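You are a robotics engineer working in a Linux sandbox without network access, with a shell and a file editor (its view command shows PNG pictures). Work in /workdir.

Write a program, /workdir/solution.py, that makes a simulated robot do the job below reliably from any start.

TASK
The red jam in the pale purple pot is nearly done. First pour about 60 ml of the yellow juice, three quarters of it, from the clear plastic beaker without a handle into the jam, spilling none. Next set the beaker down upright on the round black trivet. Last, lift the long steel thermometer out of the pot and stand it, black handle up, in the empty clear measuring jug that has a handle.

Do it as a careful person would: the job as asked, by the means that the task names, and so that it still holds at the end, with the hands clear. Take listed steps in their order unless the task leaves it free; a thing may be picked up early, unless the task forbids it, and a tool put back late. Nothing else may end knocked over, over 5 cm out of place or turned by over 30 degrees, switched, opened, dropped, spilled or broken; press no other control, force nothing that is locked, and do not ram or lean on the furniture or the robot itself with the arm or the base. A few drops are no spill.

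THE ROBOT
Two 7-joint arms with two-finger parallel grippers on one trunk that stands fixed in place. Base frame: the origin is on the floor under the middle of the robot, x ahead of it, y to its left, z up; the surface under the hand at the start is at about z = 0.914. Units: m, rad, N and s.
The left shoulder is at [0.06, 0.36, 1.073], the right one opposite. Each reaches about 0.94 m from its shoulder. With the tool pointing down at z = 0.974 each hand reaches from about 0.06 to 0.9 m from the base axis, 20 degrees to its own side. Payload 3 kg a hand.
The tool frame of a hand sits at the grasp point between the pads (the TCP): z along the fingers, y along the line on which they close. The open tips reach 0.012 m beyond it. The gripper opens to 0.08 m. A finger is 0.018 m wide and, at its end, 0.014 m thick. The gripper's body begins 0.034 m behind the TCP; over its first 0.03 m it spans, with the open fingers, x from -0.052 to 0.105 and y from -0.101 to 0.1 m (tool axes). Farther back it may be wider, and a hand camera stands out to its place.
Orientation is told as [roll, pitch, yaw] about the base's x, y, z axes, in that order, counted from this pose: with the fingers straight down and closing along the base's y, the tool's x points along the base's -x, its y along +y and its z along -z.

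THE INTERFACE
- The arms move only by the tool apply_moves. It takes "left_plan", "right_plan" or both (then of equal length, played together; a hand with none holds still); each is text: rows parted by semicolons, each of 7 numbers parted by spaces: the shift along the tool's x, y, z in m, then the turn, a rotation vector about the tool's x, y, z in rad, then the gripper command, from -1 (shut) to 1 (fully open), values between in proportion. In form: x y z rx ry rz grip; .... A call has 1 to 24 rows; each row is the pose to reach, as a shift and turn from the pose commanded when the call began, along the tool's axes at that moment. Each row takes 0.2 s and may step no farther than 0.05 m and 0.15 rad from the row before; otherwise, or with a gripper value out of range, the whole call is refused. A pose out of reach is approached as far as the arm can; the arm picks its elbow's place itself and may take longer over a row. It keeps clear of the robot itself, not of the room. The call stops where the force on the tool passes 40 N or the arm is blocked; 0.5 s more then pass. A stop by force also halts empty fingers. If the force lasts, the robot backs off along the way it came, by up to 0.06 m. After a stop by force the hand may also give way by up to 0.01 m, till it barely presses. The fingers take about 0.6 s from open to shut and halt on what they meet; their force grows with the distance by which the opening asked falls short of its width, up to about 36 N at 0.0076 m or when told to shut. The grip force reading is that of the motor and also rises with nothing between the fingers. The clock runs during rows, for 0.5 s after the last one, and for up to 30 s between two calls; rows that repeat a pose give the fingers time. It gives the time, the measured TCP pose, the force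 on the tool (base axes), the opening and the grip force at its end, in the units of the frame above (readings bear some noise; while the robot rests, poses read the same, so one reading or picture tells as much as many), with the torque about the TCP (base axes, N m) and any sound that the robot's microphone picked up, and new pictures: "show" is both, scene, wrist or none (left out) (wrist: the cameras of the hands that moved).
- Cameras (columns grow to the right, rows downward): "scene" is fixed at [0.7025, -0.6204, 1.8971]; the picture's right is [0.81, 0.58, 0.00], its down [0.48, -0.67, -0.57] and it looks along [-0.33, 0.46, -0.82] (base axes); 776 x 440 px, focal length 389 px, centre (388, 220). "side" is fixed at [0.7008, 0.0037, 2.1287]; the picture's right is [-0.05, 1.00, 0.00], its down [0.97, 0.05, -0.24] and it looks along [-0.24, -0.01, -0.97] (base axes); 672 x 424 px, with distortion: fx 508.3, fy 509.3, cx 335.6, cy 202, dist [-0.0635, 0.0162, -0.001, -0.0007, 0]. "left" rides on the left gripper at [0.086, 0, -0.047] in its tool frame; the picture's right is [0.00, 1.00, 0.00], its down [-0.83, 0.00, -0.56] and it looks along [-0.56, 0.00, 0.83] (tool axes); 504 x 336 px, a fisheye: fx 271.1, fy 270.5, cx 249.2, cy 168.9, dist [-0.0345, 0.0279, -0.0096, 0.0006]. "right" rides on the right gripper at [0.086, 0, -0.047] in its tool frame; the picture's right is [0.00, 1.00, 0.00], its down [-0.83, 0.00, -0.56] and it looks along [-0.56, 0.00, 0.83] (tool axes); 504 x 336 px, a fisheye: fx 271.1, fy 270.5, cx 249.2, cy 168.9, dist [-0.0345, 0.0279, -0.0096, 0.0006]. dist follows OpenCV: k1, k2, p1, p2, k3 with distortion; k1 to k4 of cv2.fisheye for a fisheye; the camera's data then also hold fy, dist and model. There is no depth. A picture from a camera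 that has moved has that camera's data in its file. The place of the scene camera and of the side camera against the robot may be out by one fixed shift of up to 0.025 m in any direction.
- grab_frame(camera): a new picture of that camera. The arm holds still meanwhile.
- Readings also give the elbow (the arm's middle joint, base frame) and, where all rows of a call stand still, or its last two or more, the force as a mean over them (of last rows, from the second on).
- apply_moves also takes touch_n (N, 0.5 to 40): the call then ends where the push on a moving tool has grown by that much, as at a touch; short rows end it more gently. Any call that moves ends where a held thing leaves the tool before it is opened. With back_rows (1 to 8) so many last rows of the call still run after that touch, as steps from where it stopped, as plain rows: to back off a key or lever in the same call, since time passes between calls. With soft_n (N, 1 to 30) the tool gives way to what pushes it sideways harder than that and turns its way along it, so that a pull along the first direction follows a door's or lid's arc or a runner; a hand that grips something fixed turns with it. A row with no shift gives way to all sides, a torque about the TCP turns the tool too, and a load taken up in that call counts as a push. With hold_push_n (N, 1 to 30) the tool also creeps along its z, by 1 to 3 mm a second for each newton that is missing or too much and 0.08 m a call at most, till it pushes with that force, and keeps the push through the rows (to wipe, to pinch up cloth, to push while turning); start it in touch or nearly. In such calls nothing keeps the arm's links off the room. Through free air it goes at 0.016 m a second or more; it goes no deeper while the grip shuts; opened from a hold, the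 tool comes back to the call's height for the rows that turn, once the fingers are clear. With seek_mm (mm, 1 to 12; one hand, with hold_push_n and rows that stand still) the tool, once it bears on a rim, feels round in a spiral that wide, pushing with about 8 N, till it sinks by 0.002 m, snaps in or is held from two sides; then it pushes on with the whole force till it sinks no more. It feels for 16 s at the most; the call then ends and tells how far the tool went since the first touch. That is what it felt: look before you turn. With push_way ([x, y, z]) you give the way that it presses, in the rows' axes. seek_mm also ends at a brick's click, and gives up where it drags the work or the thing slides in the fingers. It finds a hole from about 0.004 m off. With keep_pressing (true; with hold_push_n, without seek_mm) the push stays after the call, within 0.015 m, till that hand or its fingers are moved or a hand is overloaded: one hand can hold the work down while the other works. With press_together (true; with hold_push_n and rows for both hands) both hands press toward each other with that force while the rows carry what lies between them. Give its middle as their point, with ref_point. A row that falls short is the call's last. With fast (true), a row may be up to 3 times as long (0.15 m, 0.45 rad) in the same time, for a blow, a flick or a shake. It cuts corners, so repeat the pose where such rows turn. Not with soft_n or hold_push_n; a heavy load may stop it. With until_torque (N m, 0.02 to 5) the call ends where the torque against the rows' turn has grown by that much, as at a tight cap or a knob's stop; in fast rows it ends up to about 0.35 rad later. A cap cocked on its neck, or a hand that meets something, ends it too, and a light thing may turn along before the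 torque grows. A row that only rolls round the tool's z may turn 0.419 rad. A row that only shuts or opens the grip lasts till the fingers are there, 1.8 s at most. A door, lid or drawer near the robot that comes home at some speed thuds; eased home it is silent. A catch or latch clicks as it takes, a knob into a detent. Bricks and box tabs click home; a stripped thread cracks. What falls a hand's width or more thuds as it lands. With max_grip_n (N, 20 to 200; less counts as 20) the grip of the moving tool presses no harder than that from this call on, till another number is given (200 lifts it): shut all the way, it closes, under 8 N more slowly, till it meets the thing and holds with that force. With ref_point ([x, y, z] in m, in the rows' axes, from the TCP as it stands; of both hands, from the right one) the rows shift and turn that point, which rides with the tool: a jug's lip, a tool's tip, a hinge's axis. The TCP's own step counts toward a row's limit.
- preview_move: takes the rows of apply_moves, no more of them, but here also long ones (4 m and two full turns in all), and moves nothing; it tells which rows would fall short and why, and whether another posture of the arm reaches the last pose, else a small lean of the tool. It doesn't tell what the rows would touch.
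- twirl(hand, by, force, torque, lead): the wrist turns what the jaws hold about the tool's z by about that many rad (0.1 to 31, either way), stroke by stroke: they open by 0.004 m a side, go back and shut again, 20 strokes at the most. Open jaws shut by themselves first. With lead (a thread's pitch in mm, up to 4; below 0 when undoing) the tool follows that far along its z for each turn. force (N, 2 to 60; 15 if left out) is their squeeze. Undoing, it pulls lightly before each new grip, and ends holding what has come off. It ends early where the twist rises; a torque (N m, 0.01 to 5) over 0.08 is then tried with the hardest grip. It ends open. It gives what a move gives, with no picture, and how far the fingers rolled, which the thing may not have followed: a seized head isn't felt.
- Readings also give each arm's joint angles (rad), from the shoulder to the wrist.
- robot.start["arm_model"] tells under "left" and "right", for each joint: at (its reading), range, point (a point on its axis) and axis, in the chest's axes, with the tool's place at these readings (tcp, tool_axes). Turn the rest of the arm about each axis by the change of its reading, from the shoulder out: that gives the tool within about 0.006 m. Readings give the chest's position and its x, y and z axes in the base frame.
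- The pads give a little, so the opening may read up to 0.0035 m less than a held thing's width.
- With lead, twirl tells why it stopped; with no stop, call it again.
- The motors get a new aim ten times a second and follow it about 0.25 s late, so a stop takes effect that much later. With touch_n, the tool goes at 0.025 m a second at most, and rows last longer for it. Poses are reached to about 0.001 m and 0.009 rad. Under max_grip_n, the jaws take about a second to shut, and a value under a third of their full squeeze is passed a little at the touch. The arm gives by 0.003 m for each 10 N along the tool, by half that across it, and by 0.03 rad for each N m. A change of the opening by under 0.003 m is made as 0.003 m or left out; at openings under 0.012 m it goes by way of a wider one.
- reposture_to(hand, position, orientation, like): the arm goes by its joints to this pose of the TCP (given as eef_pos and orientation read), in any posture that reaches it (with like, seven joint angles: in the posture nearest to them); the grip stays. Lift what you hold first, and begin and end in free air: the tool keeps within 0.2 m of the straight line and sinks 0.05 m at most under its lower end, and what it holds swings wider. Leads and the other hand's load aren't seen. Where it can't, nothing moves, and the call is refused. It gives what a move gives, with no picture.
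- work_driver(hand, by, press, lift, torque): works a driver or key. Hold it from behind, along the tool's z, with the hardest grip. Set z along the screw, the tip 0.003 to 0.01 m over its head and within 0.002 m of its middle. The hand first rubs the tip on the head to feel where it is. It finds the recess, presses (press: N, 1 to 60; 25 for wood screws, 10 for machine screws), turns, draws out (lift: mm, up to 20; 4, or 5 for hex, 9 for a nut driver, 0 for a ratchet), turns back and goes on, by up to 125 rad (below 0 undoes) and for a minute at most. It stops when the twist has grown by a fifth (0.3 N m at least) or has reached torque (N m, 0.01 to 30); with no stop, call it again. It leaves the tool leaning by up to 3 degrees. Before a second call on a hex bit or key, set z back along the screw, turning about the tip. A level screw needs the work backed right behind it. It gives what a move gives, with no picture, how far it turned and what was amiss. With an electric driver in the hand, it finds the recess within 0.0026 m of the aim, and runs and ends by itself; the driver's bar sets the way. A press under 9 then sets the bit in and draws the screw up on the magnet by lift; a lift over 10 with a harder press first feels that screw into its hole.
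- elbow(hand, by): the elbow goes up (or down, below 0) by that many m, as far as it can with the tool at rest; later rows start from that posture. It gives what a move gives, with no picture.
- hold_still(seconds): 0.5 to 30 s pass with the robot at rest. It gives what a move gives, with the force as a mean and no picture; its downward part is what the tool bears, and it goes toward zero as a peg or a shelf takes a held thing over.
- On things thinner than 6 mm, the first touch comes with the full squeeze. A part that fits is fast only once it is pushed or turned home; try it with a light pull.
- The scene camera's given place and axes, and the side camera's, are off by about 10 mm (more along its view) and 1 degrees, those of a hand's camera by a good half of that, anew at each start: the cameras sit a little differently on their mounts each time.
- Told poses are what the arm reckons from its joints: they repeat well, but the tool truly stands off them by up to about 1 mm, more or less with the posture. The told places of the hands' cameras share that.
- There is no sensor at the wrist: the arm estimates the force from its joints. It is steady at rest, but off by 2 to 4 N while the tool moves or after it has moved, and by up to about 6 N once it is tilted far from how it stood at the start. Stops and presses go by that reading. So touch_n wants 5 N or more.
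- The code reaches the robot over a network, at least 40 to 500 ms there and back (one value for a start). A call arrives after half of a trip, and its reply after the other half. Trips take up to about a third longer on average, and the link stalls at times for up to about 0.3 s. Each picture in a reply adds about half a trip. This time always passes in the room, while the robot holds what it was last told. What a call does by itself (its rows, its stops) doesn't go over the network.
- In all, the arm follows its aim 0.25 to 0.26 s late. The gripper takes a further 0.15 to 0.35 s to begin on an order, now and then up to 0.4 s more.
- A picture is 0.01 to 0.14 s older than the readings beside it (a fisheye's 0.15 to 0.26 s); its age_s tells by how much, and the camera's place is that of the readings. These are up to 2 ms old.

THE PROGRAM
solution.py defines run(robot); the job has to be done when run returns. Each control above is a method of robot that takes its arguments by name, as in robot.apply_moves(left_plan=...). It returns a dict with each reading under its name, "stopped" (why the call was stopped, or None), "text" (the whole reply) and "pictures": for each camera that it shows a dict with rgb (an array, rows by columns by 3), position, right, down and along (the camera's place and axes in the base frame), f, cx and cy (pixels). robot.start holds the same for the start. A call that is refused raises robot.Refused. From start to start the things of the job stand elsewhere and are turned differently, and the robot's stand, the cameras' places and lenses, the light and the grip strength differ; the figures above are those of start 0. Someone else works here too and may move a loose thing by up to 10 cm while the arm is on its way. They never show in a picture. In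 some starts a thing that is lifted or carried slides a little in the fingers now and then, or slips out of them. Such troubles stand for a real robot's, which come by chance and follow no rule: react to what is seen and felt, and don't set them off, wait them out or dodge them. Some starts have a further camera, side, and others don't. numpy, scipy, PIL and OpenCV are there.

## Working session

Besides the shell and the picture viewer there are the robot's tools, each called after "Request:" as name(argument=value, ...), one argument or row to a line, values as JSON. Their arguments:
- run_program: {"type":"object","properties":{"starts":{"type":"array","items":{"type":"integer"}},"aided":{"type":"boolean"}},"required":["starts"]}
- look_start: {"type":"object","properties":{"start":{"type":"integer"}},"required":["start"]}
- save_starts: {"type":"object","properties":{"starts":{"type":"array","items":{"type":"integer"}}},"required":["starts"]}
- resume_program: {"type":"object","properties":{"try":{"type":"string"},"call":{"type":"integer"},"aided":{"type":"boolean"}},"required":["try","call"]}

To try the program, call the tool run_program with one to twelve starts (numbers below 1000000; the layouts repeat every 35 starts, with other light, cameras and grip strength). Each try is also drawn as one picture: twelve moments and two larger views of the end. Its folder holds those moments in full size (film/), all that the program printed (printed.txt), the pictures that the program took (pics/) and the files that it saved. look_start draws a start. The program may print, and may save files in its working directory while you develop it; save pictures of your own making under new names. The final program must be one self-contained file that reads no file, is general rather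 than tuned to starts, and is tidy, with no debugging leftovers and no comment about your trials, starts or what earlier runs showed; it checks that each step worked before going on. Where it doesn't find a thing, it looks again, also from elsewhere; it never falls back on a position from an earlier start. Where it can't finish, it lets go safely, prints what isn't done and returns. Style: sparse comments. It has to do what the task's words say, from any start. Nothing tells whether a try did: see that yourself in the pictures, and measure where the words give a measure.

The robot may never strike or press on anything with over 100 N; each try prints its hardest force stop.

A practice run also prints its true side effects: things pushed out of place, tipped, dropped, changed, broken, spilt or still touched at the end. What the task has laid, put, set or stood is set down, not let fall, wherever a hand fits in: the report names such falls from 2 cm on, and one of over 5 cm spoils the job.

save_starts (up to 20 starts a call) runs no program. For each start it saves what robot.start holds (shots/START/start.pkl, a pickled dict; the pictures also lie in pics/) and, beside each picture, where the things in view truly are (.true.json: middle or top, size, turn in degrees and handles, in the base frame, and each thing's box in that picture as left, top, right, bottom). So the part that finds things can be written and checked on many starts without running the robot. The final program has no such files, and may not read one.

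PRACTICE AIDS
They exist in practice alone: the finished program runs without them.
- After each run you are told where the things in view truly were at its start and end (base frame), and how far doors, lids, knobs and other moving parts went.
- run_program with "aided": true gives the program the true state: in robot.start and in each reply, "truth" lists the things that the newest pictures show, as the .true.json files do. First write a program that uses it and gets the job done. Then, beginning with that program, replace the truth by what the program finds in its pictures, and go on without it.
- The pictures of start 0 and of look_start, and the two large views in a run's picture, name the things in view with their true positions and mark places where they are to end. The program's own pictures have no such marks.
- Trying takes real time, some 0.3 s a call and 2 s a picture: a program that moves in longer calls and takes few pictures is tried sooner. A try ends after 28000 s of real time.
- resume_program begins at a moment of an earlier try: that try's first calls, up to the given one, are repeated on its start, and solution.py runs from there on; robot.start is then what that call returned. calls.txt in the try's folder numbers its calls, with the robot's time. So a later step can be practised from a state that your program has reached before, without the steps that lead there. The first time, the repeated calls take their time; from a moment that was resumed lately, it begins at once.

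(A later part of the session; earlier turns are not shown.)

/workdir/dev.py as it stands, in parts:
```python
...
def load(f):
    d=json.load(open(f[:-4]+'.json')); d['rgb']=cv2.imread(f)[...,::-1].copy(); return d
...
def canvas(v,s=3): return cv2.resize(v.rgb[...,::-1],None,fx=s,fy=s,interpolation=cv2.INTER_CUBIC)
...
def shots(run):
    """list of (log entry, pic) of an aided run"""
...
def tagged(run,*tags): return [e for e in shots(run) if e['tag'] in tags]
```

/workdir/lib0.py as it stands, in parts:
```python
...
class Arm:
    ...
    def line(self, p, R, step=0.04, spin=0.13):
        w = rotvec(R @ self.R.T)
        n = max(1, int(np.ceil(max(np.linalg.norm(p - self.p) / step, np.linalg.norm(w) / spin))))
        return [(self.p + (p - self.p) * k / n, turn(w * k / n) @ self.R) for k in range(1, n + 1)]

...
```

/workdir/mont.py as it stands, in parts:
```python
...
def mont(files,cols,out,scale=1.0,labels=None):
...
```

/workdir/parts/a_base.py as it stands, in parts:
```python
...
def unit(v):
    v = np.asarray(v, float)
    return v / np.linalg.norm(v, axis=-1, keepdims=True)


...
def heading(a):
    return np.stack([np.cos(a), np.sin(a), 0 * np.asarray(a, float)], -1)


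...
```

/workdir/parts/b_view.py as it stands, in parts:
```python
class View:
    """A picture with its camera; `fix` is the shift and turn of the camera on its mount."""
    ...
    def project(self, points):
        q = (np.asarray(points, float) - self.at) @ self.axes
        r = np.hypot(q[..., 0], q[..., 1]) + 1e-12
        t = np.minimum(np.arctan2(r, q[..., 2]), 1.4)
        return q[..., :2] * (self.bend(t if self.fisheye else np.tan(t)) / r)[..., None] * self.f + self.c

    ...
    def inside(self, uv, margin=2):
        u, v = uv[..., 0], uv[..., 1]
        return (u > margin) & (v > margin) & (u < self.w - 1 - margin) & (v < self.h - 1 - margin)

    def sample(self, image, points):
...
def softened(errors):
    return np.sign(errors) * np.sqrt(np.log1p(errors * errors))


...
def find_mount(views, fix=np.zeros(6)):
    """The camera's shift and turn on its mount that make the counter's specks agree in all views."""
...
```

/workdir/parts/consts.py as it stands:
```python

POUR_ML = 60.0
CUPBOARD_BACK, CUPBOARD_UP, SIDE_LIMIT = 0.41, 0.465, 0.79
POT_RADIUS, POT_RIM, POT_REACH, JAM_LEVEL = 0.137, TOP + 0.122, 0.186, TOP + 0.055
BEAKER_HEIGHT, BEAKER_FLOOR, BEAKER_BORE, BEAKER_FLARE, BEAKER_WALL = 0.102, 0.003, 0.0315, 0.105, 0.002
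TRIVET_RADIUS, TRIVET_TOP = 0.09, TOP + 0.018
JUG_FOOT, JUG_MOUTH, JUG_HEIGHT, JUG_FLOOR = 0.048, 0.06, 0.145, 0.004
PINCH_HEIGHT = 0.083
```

View /workdir/v/a.png

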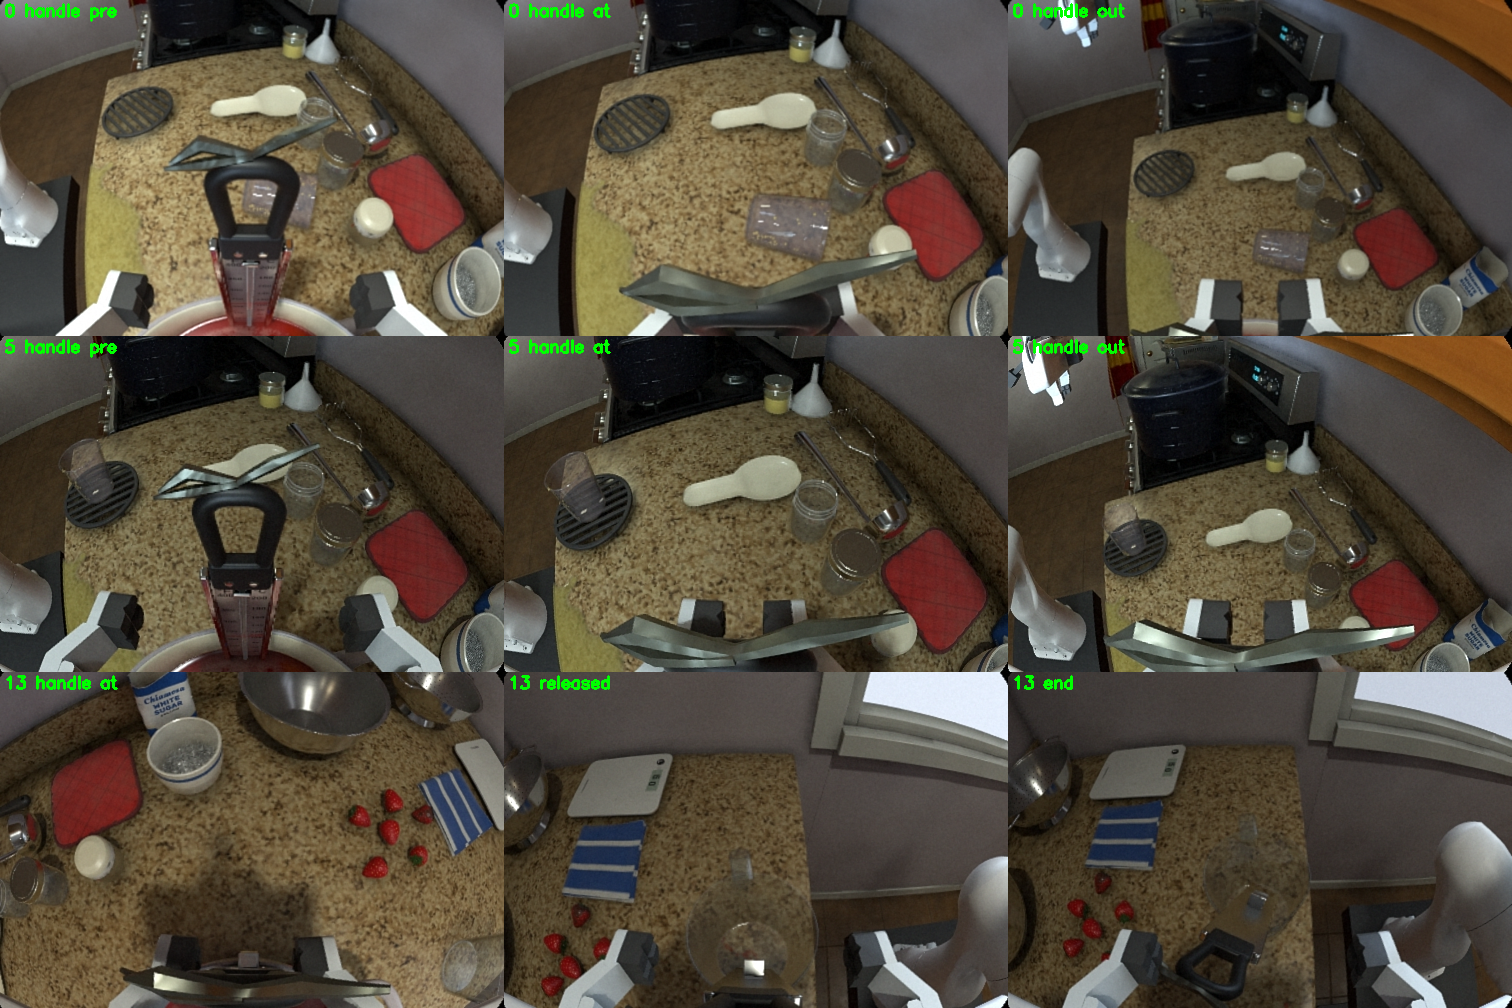

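```bash
cd /workdir && cat > cal.py <<'EOF'
import numpy as np,time,pickle,os,sys,glob
from dev import *
import lib as S
def views(run,side,tags,fix=None):
    return [S.View(load(e['file']),fix) for e in shots(run) if e['side']==side and e['tag'] in tags]
def fixes(run):
    f=f'cache/{run}.fix.pkl'
    if os.path.exists(f): return pickle.load(open(f,'rb'))
    out={}
    for side in('left','right'):
        out[side]=S.find_mount(views(run,side,('survey','beaker top','jug top','beaker placed','handle','beaker pre')))
    pickle.dump(out,open(f,'wb')); return out
if __name__=='__main__':
  for run in sys.argv[1:]:
    for side in('left','right'):
        t=time.time(); a=S.find_mount(views(run,side,('survey',))); t=time.time()-t
        b=fixes(run)[side]
        print(run,side,np.round(a*1000,1),'diff',np.round((a-b)*1000,1),round(t,1))
EOF
mkdir -p cache; cat parts/a_base.py parts/consts.py parts/b_view.py parts/d_motion.py parts/fit0.py > lib.py; python cal.py 010_start0 010_start1 010_start2 010_start3 010_start5 010_start13; python -c "
import numpy as np; print(np.round(np.load('/workdir/fix004.npy')*1000,1))"
```

```text
010_start0 left [ 1.4  4.2  1.7 -1.4  8.3 -1.9] diff [ 0.8 -0.1  0.2 -0.2 -1.2 -0.7] 1.3
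010_start0 right [-0.2 -6.4  1.9 -2.3 -2.2 -3.8] diff [ 0.2  0.2 -0.3  0.1 -0.3 -0. ] 1.1
010_start1 left [ 0.3 -4.9  0.5 -0.1  0.8 -4. ] diff [ 0.7  0.2  0.2  0.2 -1.1 -0.5] 1.2
010_start1 right [ 0.2  8.2 -0.8  1.6 -9.8 -8.9] diff [ 0.3  0.4 -0.2  0.8 -0.5 -0. ] 1.3
010_start2 left [-5.8 -3.  -7.7  6.1  5.7 -5.4] diff [ 0.5  0.2  0.1  0.3 -0.7 -0.3] 1.3
010_start2 right [  3.6  -6.4 -16.4   1.    5.1   8.9] diff [-0.2  0.3 -0.9  0.4  0.4 -0. ] 1.1
010_start3 left [-0.6  0.4  4.6 -1.7 -5.1 13. ] diff [ 0.7  0.4  0.1  0.6 -1.  -0.4] 1.1
010_start3 right [ -0.3   3.4  -0.2  -2.7 -10.3  12. ] diff [ 0.1  1.  -0.4  1.6 -0.2  1.3] 1.2
010_start5 left [-2.1  0.7  0.   4.1  9.7 -2.5] diff [ 0.5  0.6 -0.4  1.  -1.   0.1] 1.2
010_start5 right [ 4.  -1.3  0.5 -6.5  0.8  0.8] diff [-0.2  0.6 -0.2  1.1  0.3  0.6] 1.2
010_start13 left [ 3.9 -0.4  5.3 -0.6 -6.3 -3.4] diff [ 0.5  0.3  0.   0.3 -0.7 -0.4] 1.1
010_start13 right [ 1.4 -2.9 -6.   3.6  0.7 -5.9] diff [ 0.2  0.5 -0.4  1.  -0.4  1.3] 1.2
[[ 0.5  4.7  1.7 -1.8 10.8 -2.2]
 [-0.4 -5.5  2.6 -0.1 -2.4 -3.9]]
```

```bash
cd /workdir && cat >> cal.py <<'EOF'
def therm(e):
    th=e['truth']['jam thermometer']; yaw,t=th['yaw']*S.DEG,th['tilt']*S.DEG
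    wx,out=S.heading(yaw),S.heading(yaw+np.pi/2); up=S.UP*np.cos(t)+out*np.sin(t)
    return np.array(th['centre'])+.004*wx,np.stack([wx,np.cross(up,wx),up],1)
def view(run,e): return S.View(load(e['file']),fixes(run)[e['side']])
EOF
python - <<'EOF'
import sys; sys.path.insert(0,'/workdir')
from cal import *
ims=[];lb=[]
for run in ('010_start0','010_start5','010_start13','009_start18','009_start6','010_start3'):
    for e in tagged(run,'handle','handle pre'):
        v=view(run,e); c,F=therm(e)
        a,h=np.meshgrid(np.arange(-.05,.05,.0004),np.arange(.175,.05,-.0004))
        im=v.sample(v.rgb[...,::-1].copy(),c+a[...,None]*F[:,0]+h[...,None]*F[:,2])[0].copy()
        im=np.clip(im*1.5,0,255).astype(np.uint8)
        for x in(-.02,0,.02): cv2.line(im,(int((x+.05)/.0004),0),(int((x+.05)/.0004),400),(0,255,0),1)
        for x in(.09,.111,.142): cv2.line(im,(0,int((.175-x)/.0004)),(400,int((.175-x)/.0004)),(0,255,0),1)
        d=F.T@S.unit(v.at-c-.11*F[:,2]); ims.append(im); lb.append(run[9:]+' '+str(np.round(d,2)))
mont(ims,6,'v/a.png',1,lb)
EOF
```

```text
(no output)
```

View /workdir/v/a.png

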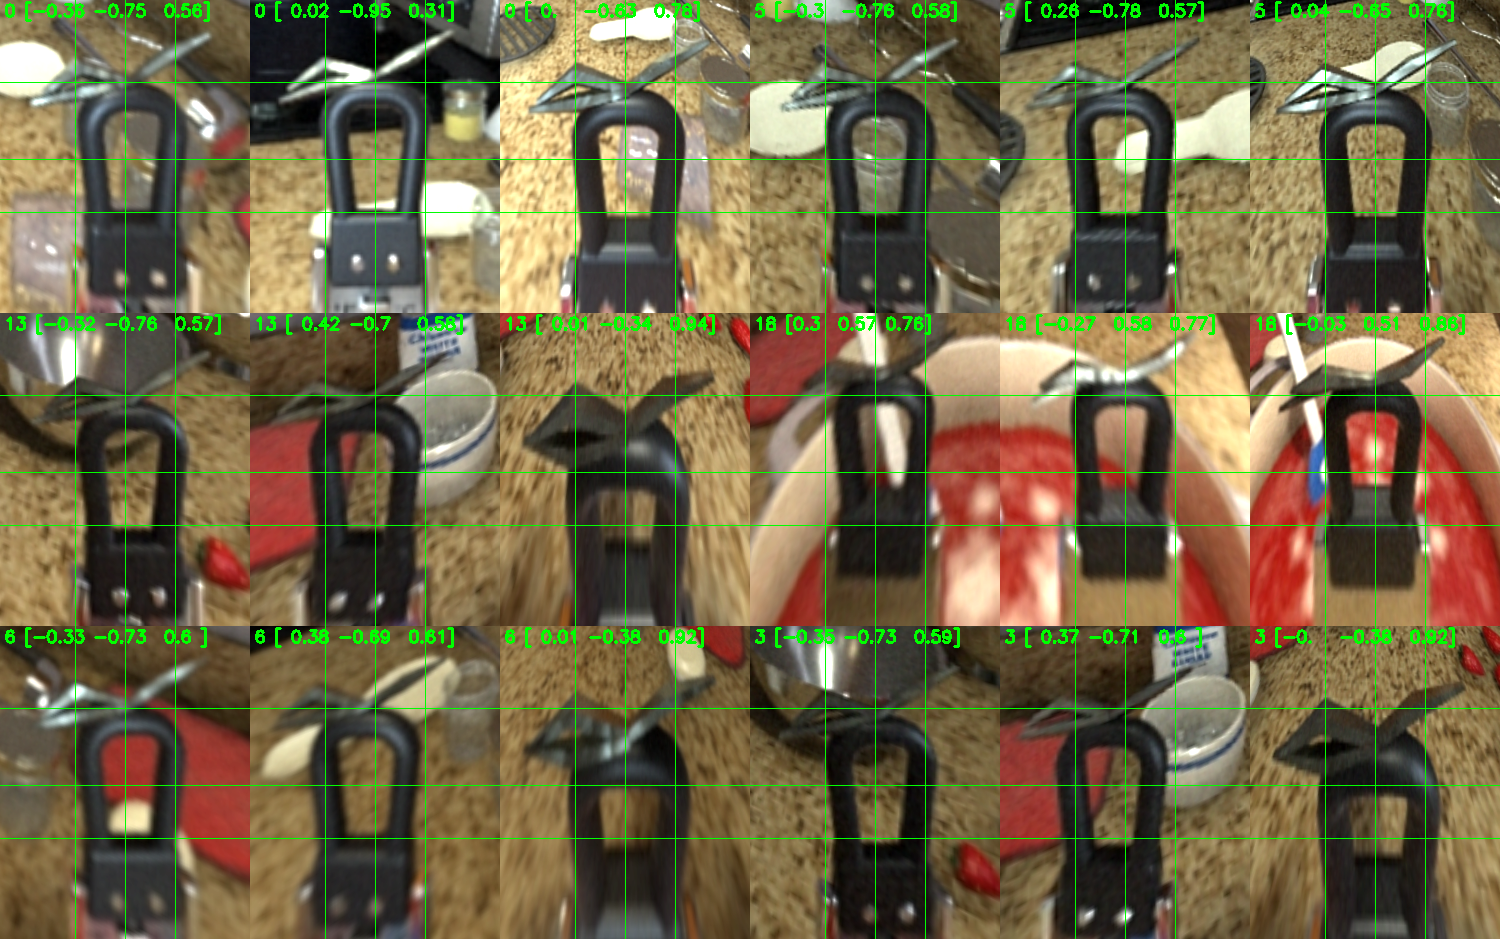

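```bash
cd /workdir && cat > parts/c_fit.py <<'EOF'


def pixels(image, uv):
    uv = np.asarray(uv, np.float32)
    return cv2.remap(image, uv, None, cv2.INTER_LINEAR, borderMode=cv2.BORDER_REPLICATE)


def log_colour(view, blur=0.7):
    return np.log(cv2.GaussianBlur(view.rgb.astype(np.float32), (0, 0), blur) + 6)


def darkness(view):
    return -np.log(cv2.GaussianBlur(view.rgb.max(-1).astype(np.float32), (0, 0), 0.6) + 10)


def snap(view, image, uv, normal, reach, least):
    """Moves outline pixels along their normals to where the image falls; tells which of them found an edge."""
    steps = np.arange(-reach - 2, reach + 2.01, 0.5)
    line = pixels(image, uv[:, None] + steps[:, None] * normal[:, None])
    drop = (line[:, :-6] + line[:, 1:-5] + line[:, 2:-4] - line[:, 4:-2] - line[:, 5:-1] - line[:, 6:]) / 3
    steps = steps[3:-3]
    k = np.clip((drop * np.exp(-0.35 * (steps / reach) ** 2)).argmax(1), 1, len(steps) - 2)
    a, b, c = (drop[np.arange(len(k)), k + i] for i in (-1, 0, 1))
    shift = steps[k] + 0.25 * np.clip((a - c) / np.minimum(a - 2 * b + c, -1e-6), -1, 1)
    return uv + normal * shift[:, None], view.inside(uv, 3) & (b > least) & (b >= a) & (b >= c)


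def fit_edges(shots, spread, reaches, least, x=None):
    """Fits x, which is about 0 +- spread, so that for each (view, image, outline) the pixels and outward normals
    outline(view, x) lie on the image's edges. Gives x and, for each view, the share of the outline that does."""
    spread = np.asarray(spread, float)
    x = 0 * spread if x is None else x

    def gaps(x):
        return [np.sum((outline(v, x)[0] - hit) * normal, 1)[ok] for (v, _, outline), (hit, ok, normal) in zip(shots, found)]

    for reach in reaches:
        found = []
        for v, image, outline in shots:
            uv, normal = outline(v, x)
            found.append((*snap(v, image, uv, normal, reach, least), normal))
        x = spread * least_squares(lambda y: np.r_[0.7 * softened(np.concatenate(gaps(y * spread)) / (0.3 * reach)), y],
                                   x / spread, max_nfev=12).x
    return x, [np.sum(np.abs(g) < 1.2) / len(f[1]) for g, f in zip(gaps(x), found)]


def tube_outline(view, line, radius):
    across = unit(np.cross(np.gradient(line, axis=-2), line - view.at)) * radius
    sides = view.project(line + across), view.project(line - across)
    normal = unit(sides[0] - sides[1] + 1e-9)
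    return np.concatenate(sides, -2), np.concatenate([normal, -normal], -2)
EOF
cat > mklib.sh <<'EOF'
cat parts/a_base.py parts/consts.py parts/b_view.py parts/c_fit.py parts/d_motion.py > lib.py
EOF
sh mklib.sh
cat > t8.py <<'EOF'
from cal import *
def loop(a0,a1,h1,h2,e):
    t=np.linspace(0,np.pi/2,7)[1:]
    half=np.r_[np.c_[np.linspace(a0,a1,8),np.linspace(.100,h1,8)],np.c_[a1*np.abs(np.cos(t))**e,h1+(h2-h1)*np.sin(t)**e]]
    a,h=np.r_[half,half[-2::-1]*[-1,1]].T
    return np.c_[a,0*a,h]
sh=[]
X0=np.array([0,-.006,0,.0135,.0165,.128,.139,.8,.0045])
for run in ('010_start0','010_start5','010_start13','009_start18','009_start6','010_start3','010_start1','010_start2','010_start12'):
    for e in tagged(run,'handle','handle pre'):
        v=view(run,e); c,F=therm(e)
        if abs(F[:,2]@S.unit(v.at-c-.11*F[:,2]))>.85: continue
        def o(v,x,c=c,F=F):
            x=x+X0; return S.tube_outline(v,c+(loop(*x[3:8])+[x[0],x[1],0])@F.T,x[8])
        sh.append((v,S.darkness(v),o))
x,share=S.fit_edges(sh,[.003,.005,1e-6,.003,.003,.003,.003,.2,.001],(8,5,3,2,2),.12)
print(np.round(x+X0,4),np.round(share,2))
ims=[]
for v,_,o in sh[:18]:
    im=canvas(v,3); im=np.clip(im*1.5,0,255).astype(np.uint8); uv=o(v,x)[0]
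    for u in uv: cv2.circle(im,(int(u[0]*3+1.5),int(u[1]*3+1.5)),1,(0,255,0),-1)
    u=(uv.mean(0)*3).astype(int); ims.append(im[max(u[1]-130,0):u[1]+170,u[0]-125:u[0]+125])
mont(ims,6,'v/a.png')
EOF
python t8.py
```

```text
[-3.000e-04 -5.800e-03 -0.000e+00  1.330e-02  1.610e-02  1.253e-01
  1.383e-01  8.309e-01  4.600e-03] [0.72 0.43 0.11 0.87 0.76 0.33 0.72 0.87 0.46 0.41 0.5  0.54 0.69 0.11
 0.7  0.65 0.74 0.59 0.61 0.22 0.46 0.54]
```

View /workdir/v/a.png

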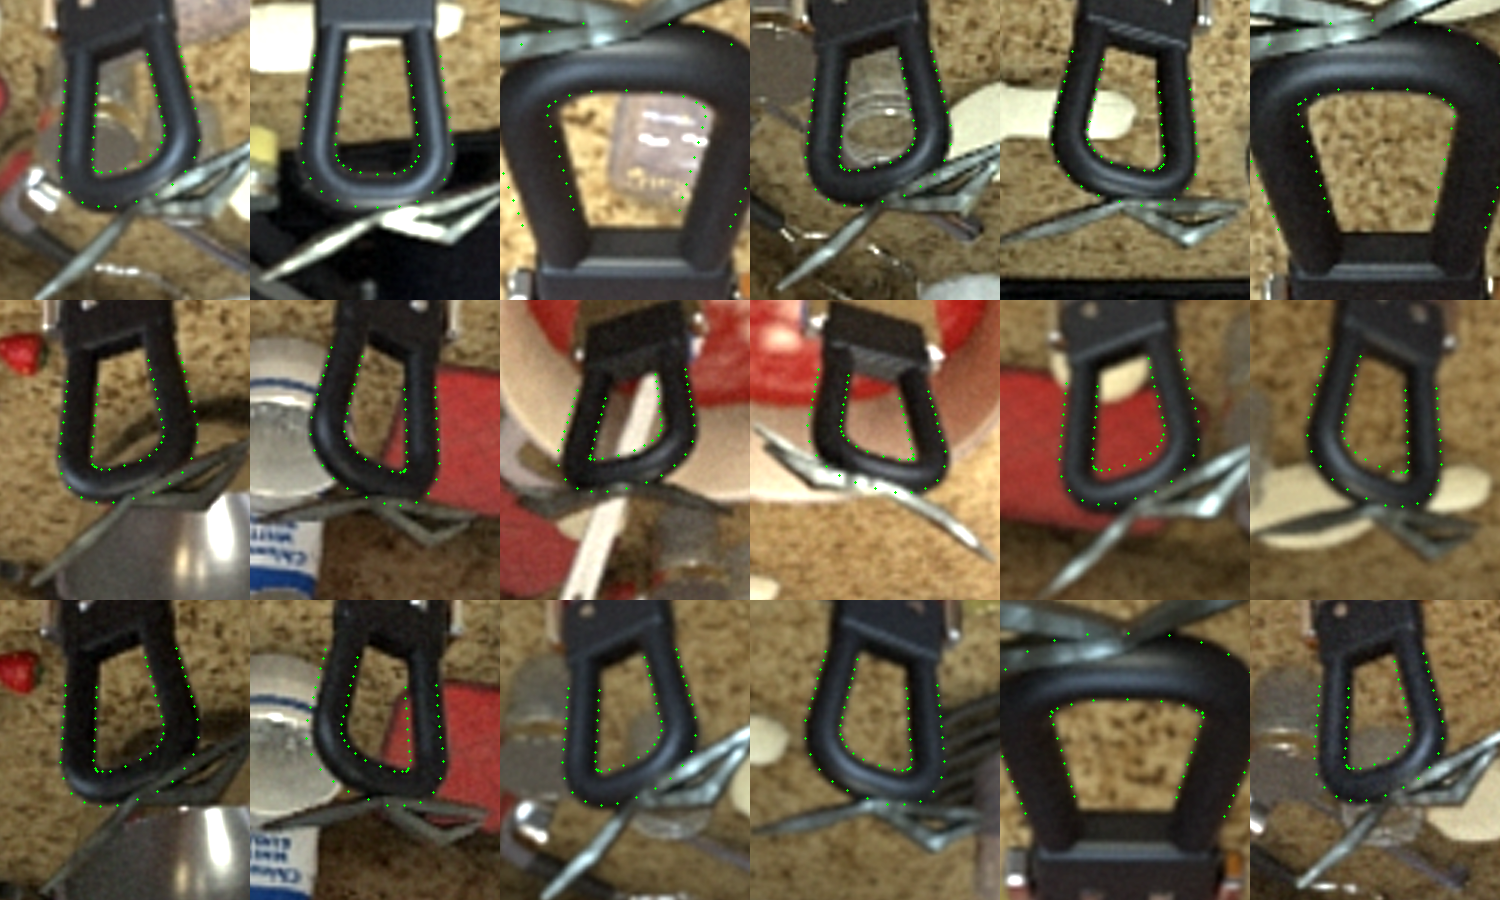

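```bash
cd /workdir && python - <<'EOF'
from cal import *
ims=[]
for run,tag in (('010_start5','handle pre'),('010_start0','handle out')):
    e=tagged(run,tag)[0]; v=view(run,e); w=e['width']/2
    y,z=np.meshgrid(np.arange(w-.015,w+.035,.0001),np.arange(.025,-.035,-.0001))
    im=v.sample(v.rgb[...,::-1].copy(),e['p']+np.stack([0*y+.009,y,z],-1)@e['R'].T)[0].copy()
    im=np.clip(im*1.8,0,255).astype(np.uint8)
    for k in(.012,0,-.01,-.02): cv2.line(im,(0,int((.025-k)/.0001)),(500,int((.025-k)/.0001)),(0,255,0),1)
    cv2.line(im,(150,0),(150,600),(0,255,0),1)
    ims.append(im)
mont(ims,2,'v/a.png',.8)
EOF
```

```text
(no output)
```

View /workdir/v/a.png

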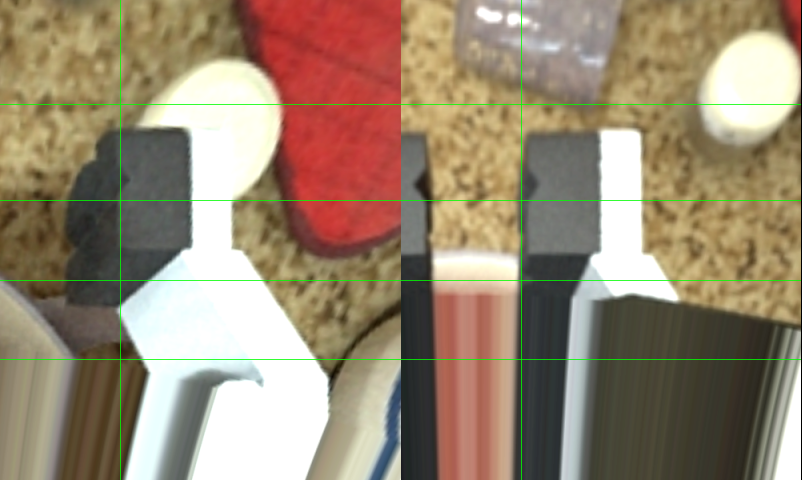

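```bash
cd /workdir && python - <<'EOF'
from cal import *
for s in (1,2,3,12,13):
    for e in tagged(f'010_start{s}','over jug','released','end'):
        t=e['truth']['jam thermometer']; print(s,e['tag'],t['centre'],t['yaw'],t['tilt'],e['truth']['measuring jug']['top'],np.round(e['p'],3),np.round(e['R'][:,2],2))
fs=[e['file'] for s in (1,12,13) for e in tagged(f'010_start{s}','jug top','watch','released')]
mont(fs,3,'v/a.png')
EOF
```

```text
1 over jug [0.434, -0.485, 1.252] 180.0 1 [0.429, -0.484, 0.918] [ 0.429 -0.485  1.364] [ 0.   -0.94 -0.35]
1 released [0.434, -0.442, 1.081] -179.0 9 [0.429, -0.484, 0.918] [ 0.429 -0.438  1.193] [ 0.01 -0.97 -0.24]
1 end [0.434, -0.442, 1.081] -179.0 9 [0.429, -0.484, 0.918] [ 0.429 -0.361  1.211] [ 0.01 -0.97 -0.24]
2 over jug [0.313, -0.606, 1.251] 150.0 1 [0.311, -0.604, 0.918] [ 0.311 -0.604  1.364] [-0.47 -0.81 -0.34]
2 released [0.33, -0.568, 1.081] 155.0 9 [0.311, -0.604, 0.918] [ 0.333 -0.565  1.194] [-0.49 -0.84 -0.24]
2 end [0.33, -0.568, 1.081] 155.0 9 [0.311, -0.604, 0.918] [ 0.372 -0.498  1.212] [-0.49 -0.84 -0.24]
3 over jug [0.424, -0.465, 1.252] 180.0 1 [0.421, -0.466, 0.918] [ 0.42  -0.466  1.363] [-0.   -0.86 -0.5 ]
3 released [0.424, -0.426, 1.082] 179.0 8 [0.421, -0.466, 0.918] [ 0.42  -0.42   1.192] [-0.   -0.92 -0.4 ]
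3 end [0.425, -0.425, 1.081] 179.0 9 [0.421, -0.466, 0.918] [ 0.421 -0.376  1.212] [-0.   -0.92 -0.4 ]
12 over jug [0.47, -0.466, 1.254] 180.0 0 [0.466, -0.465, 0.918] [ 0.466 -0.465  1.363] [ 0.   -0.99 -0.17]
12 released [0.471, -0.421, 1.081] -179.0 10 [0.466, -0.465, 0.918] [ 0.466 -0.42   1.19 ] [-0.   -1.   -0.06]
12 end [0.471, -0.421, 1.081] -179.0 10 [0.466, -0.465, 0.918] [ 0.466 -0.34   1.195] [-0.   -1.   -0.06]
13 over jug [0.383, -0.428, 1.252] 180.0 0 [0.379, -0.427, 0.918] [ 0.379 -0.427  1.363] [ 0.   -0.87 -0.5 ]
13 released [0.381, -0.387, 1.081] 178.0 8 [0.379, -0.427, 0.918] [ 0.379 -0.382  1.192] [ 0.   -0.92 -0.4 ]
13 end [0.389, -0.382, 1.064] 158.0 33 [0.379, -0.427, 0.918] [ 0.379 -0.308  1.224] [ 0.   -0.92 -0.4 ]
```

View /workdir/v/a.png

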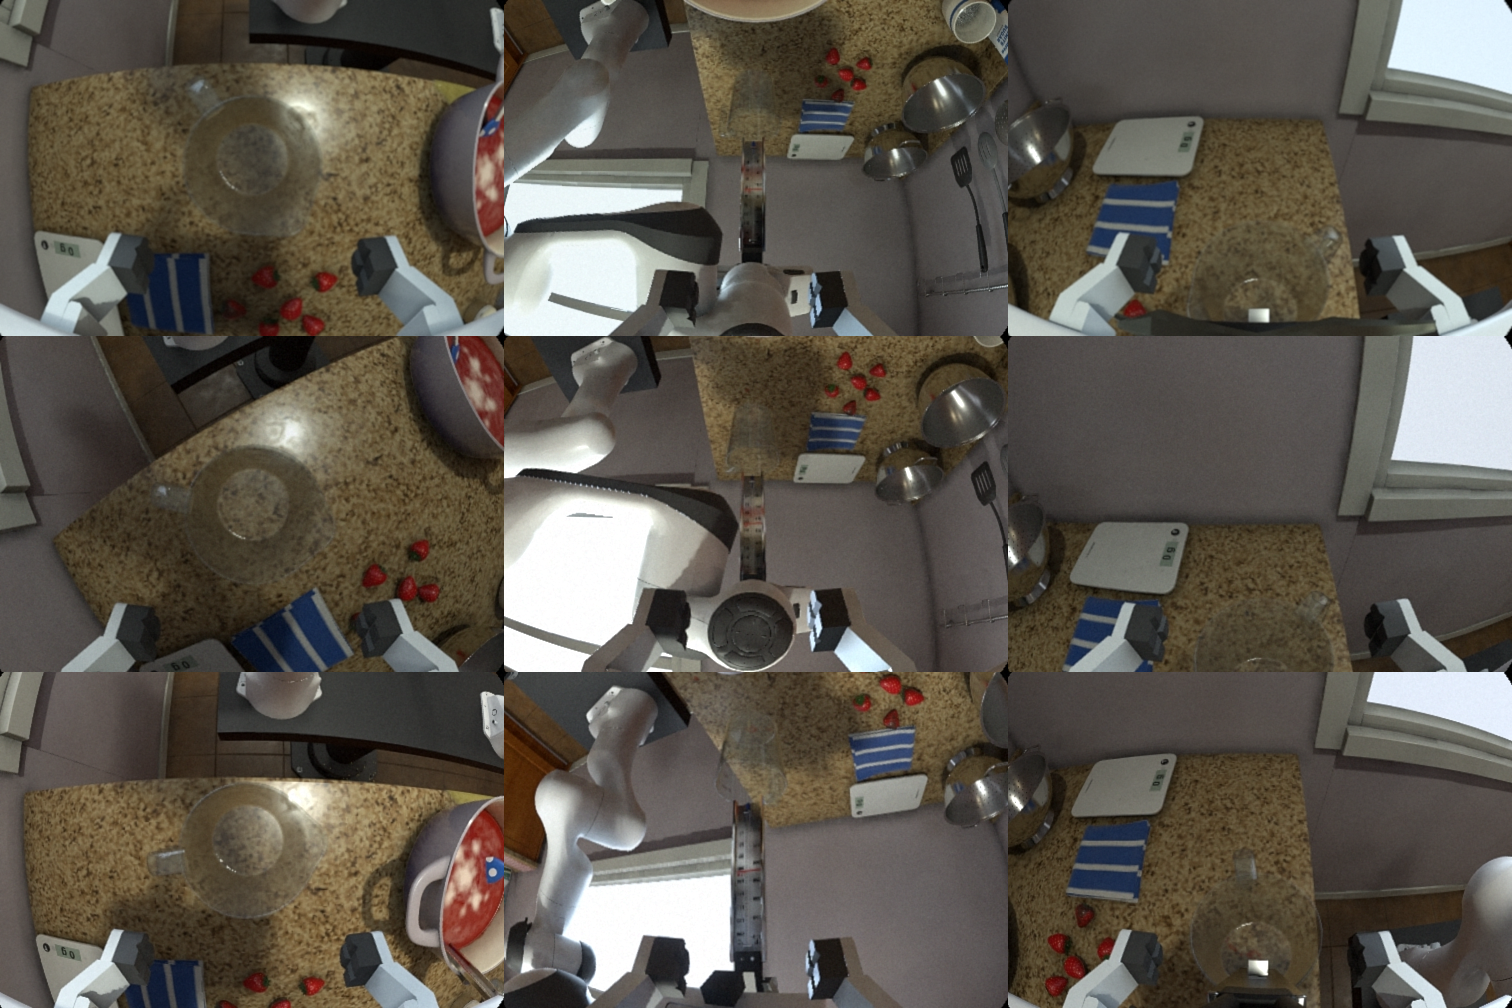

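```bash
cd /workdir && ls runs/010_start0/film; sed -n 58,72p runs/010_start0/calls.txt | tr '\n' ';'; python - <<'EOF'
from cal import *
for e in shots('010_start0'):
    if e['tag'][:4] in('tilt','dump','beak'): t=e['truth']['measuring beaker']; print(e['tag'],e['t'],e['width'],np.round(e['R'].T@(np.array(t['centre'])-e['p']),4),t['tilt'],np.round(e['p'],3))
import glob
mont(sorted(glob.glob('runs/010_start0/film/*'))[4:8],2,'v/a.png',.9)
EOF
```

```text
00_0s.png
01_11s.png
02_26s.png
03_44s.png
04_58s.png
05_70s.png
06_87s.png
07_101s.png
08_113s.png
09_136s.png
10_155s.png
11_172s.png
58 63.3 s apply_moves;59 64.3 s hold_still;60 64.3 s grab_frame;61 65.7 s apply_moves;62 66.8 s hold_still;63 66.8 s grab_frame;64 70.0 s apply_moves;65 71.0 s hold_still;66 71.1 s grab_frame;67 73.2 s preview_move;68 77.3 s apply_moves;69 81.9 s apply_moves;70 87.4 s hold_still;71 88.4 s hold_still;72 88.5 s grab_frame;beaker top 36.5 0.08 [-0.0446 -0.0002  0.1408] 0 [0.425 0.2   1.109]
beaker pre 42.2 0.044 [-0.001  -0.0371  0.0961] 0 [0.408 0.219 1.057]
beaker at 45.0 0.044 [-0.0007 -0.0373  0.0365] 0 [0.408 0.213 0.997]
beaker up 49.2 0.0045 [-0.0006 -0.0376  0.0359] 1 [0.408 0.213 1.057]
tilt45 58.6 0.004 [ 0.0018 -0.0368  0.0356] 44 [ 0.6   -0.141  1.199]
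tilt54 61.6 0.004 [ 0.0021 -0.0371  0.0363] 53 [ 0.593 -0.143  1.197]
tilt60 64.3 0.004 [ 0.0018 -0.0364  0.0357] 59 [ 0.586 -0.145  1.194]
tilt64 66.8 0.004 [ 0.0025 -0.0369  0.0364] 63 [ 0.583 -0.146  1.191]
tilt45 71.0 0.004 [ 0.0023 -0.0368  0.036 ] 44 [ 0.6   -0.141  1.199]
dumped 88.4 0.0025 [ 0.0021 -0.0366  0.0362] 96 [0.416 0.174 1.284]
beaker placed 107.5 0.044 [-0.3988  0.0397 -0.0301] 85 [0.465 0.44  1.128]
```

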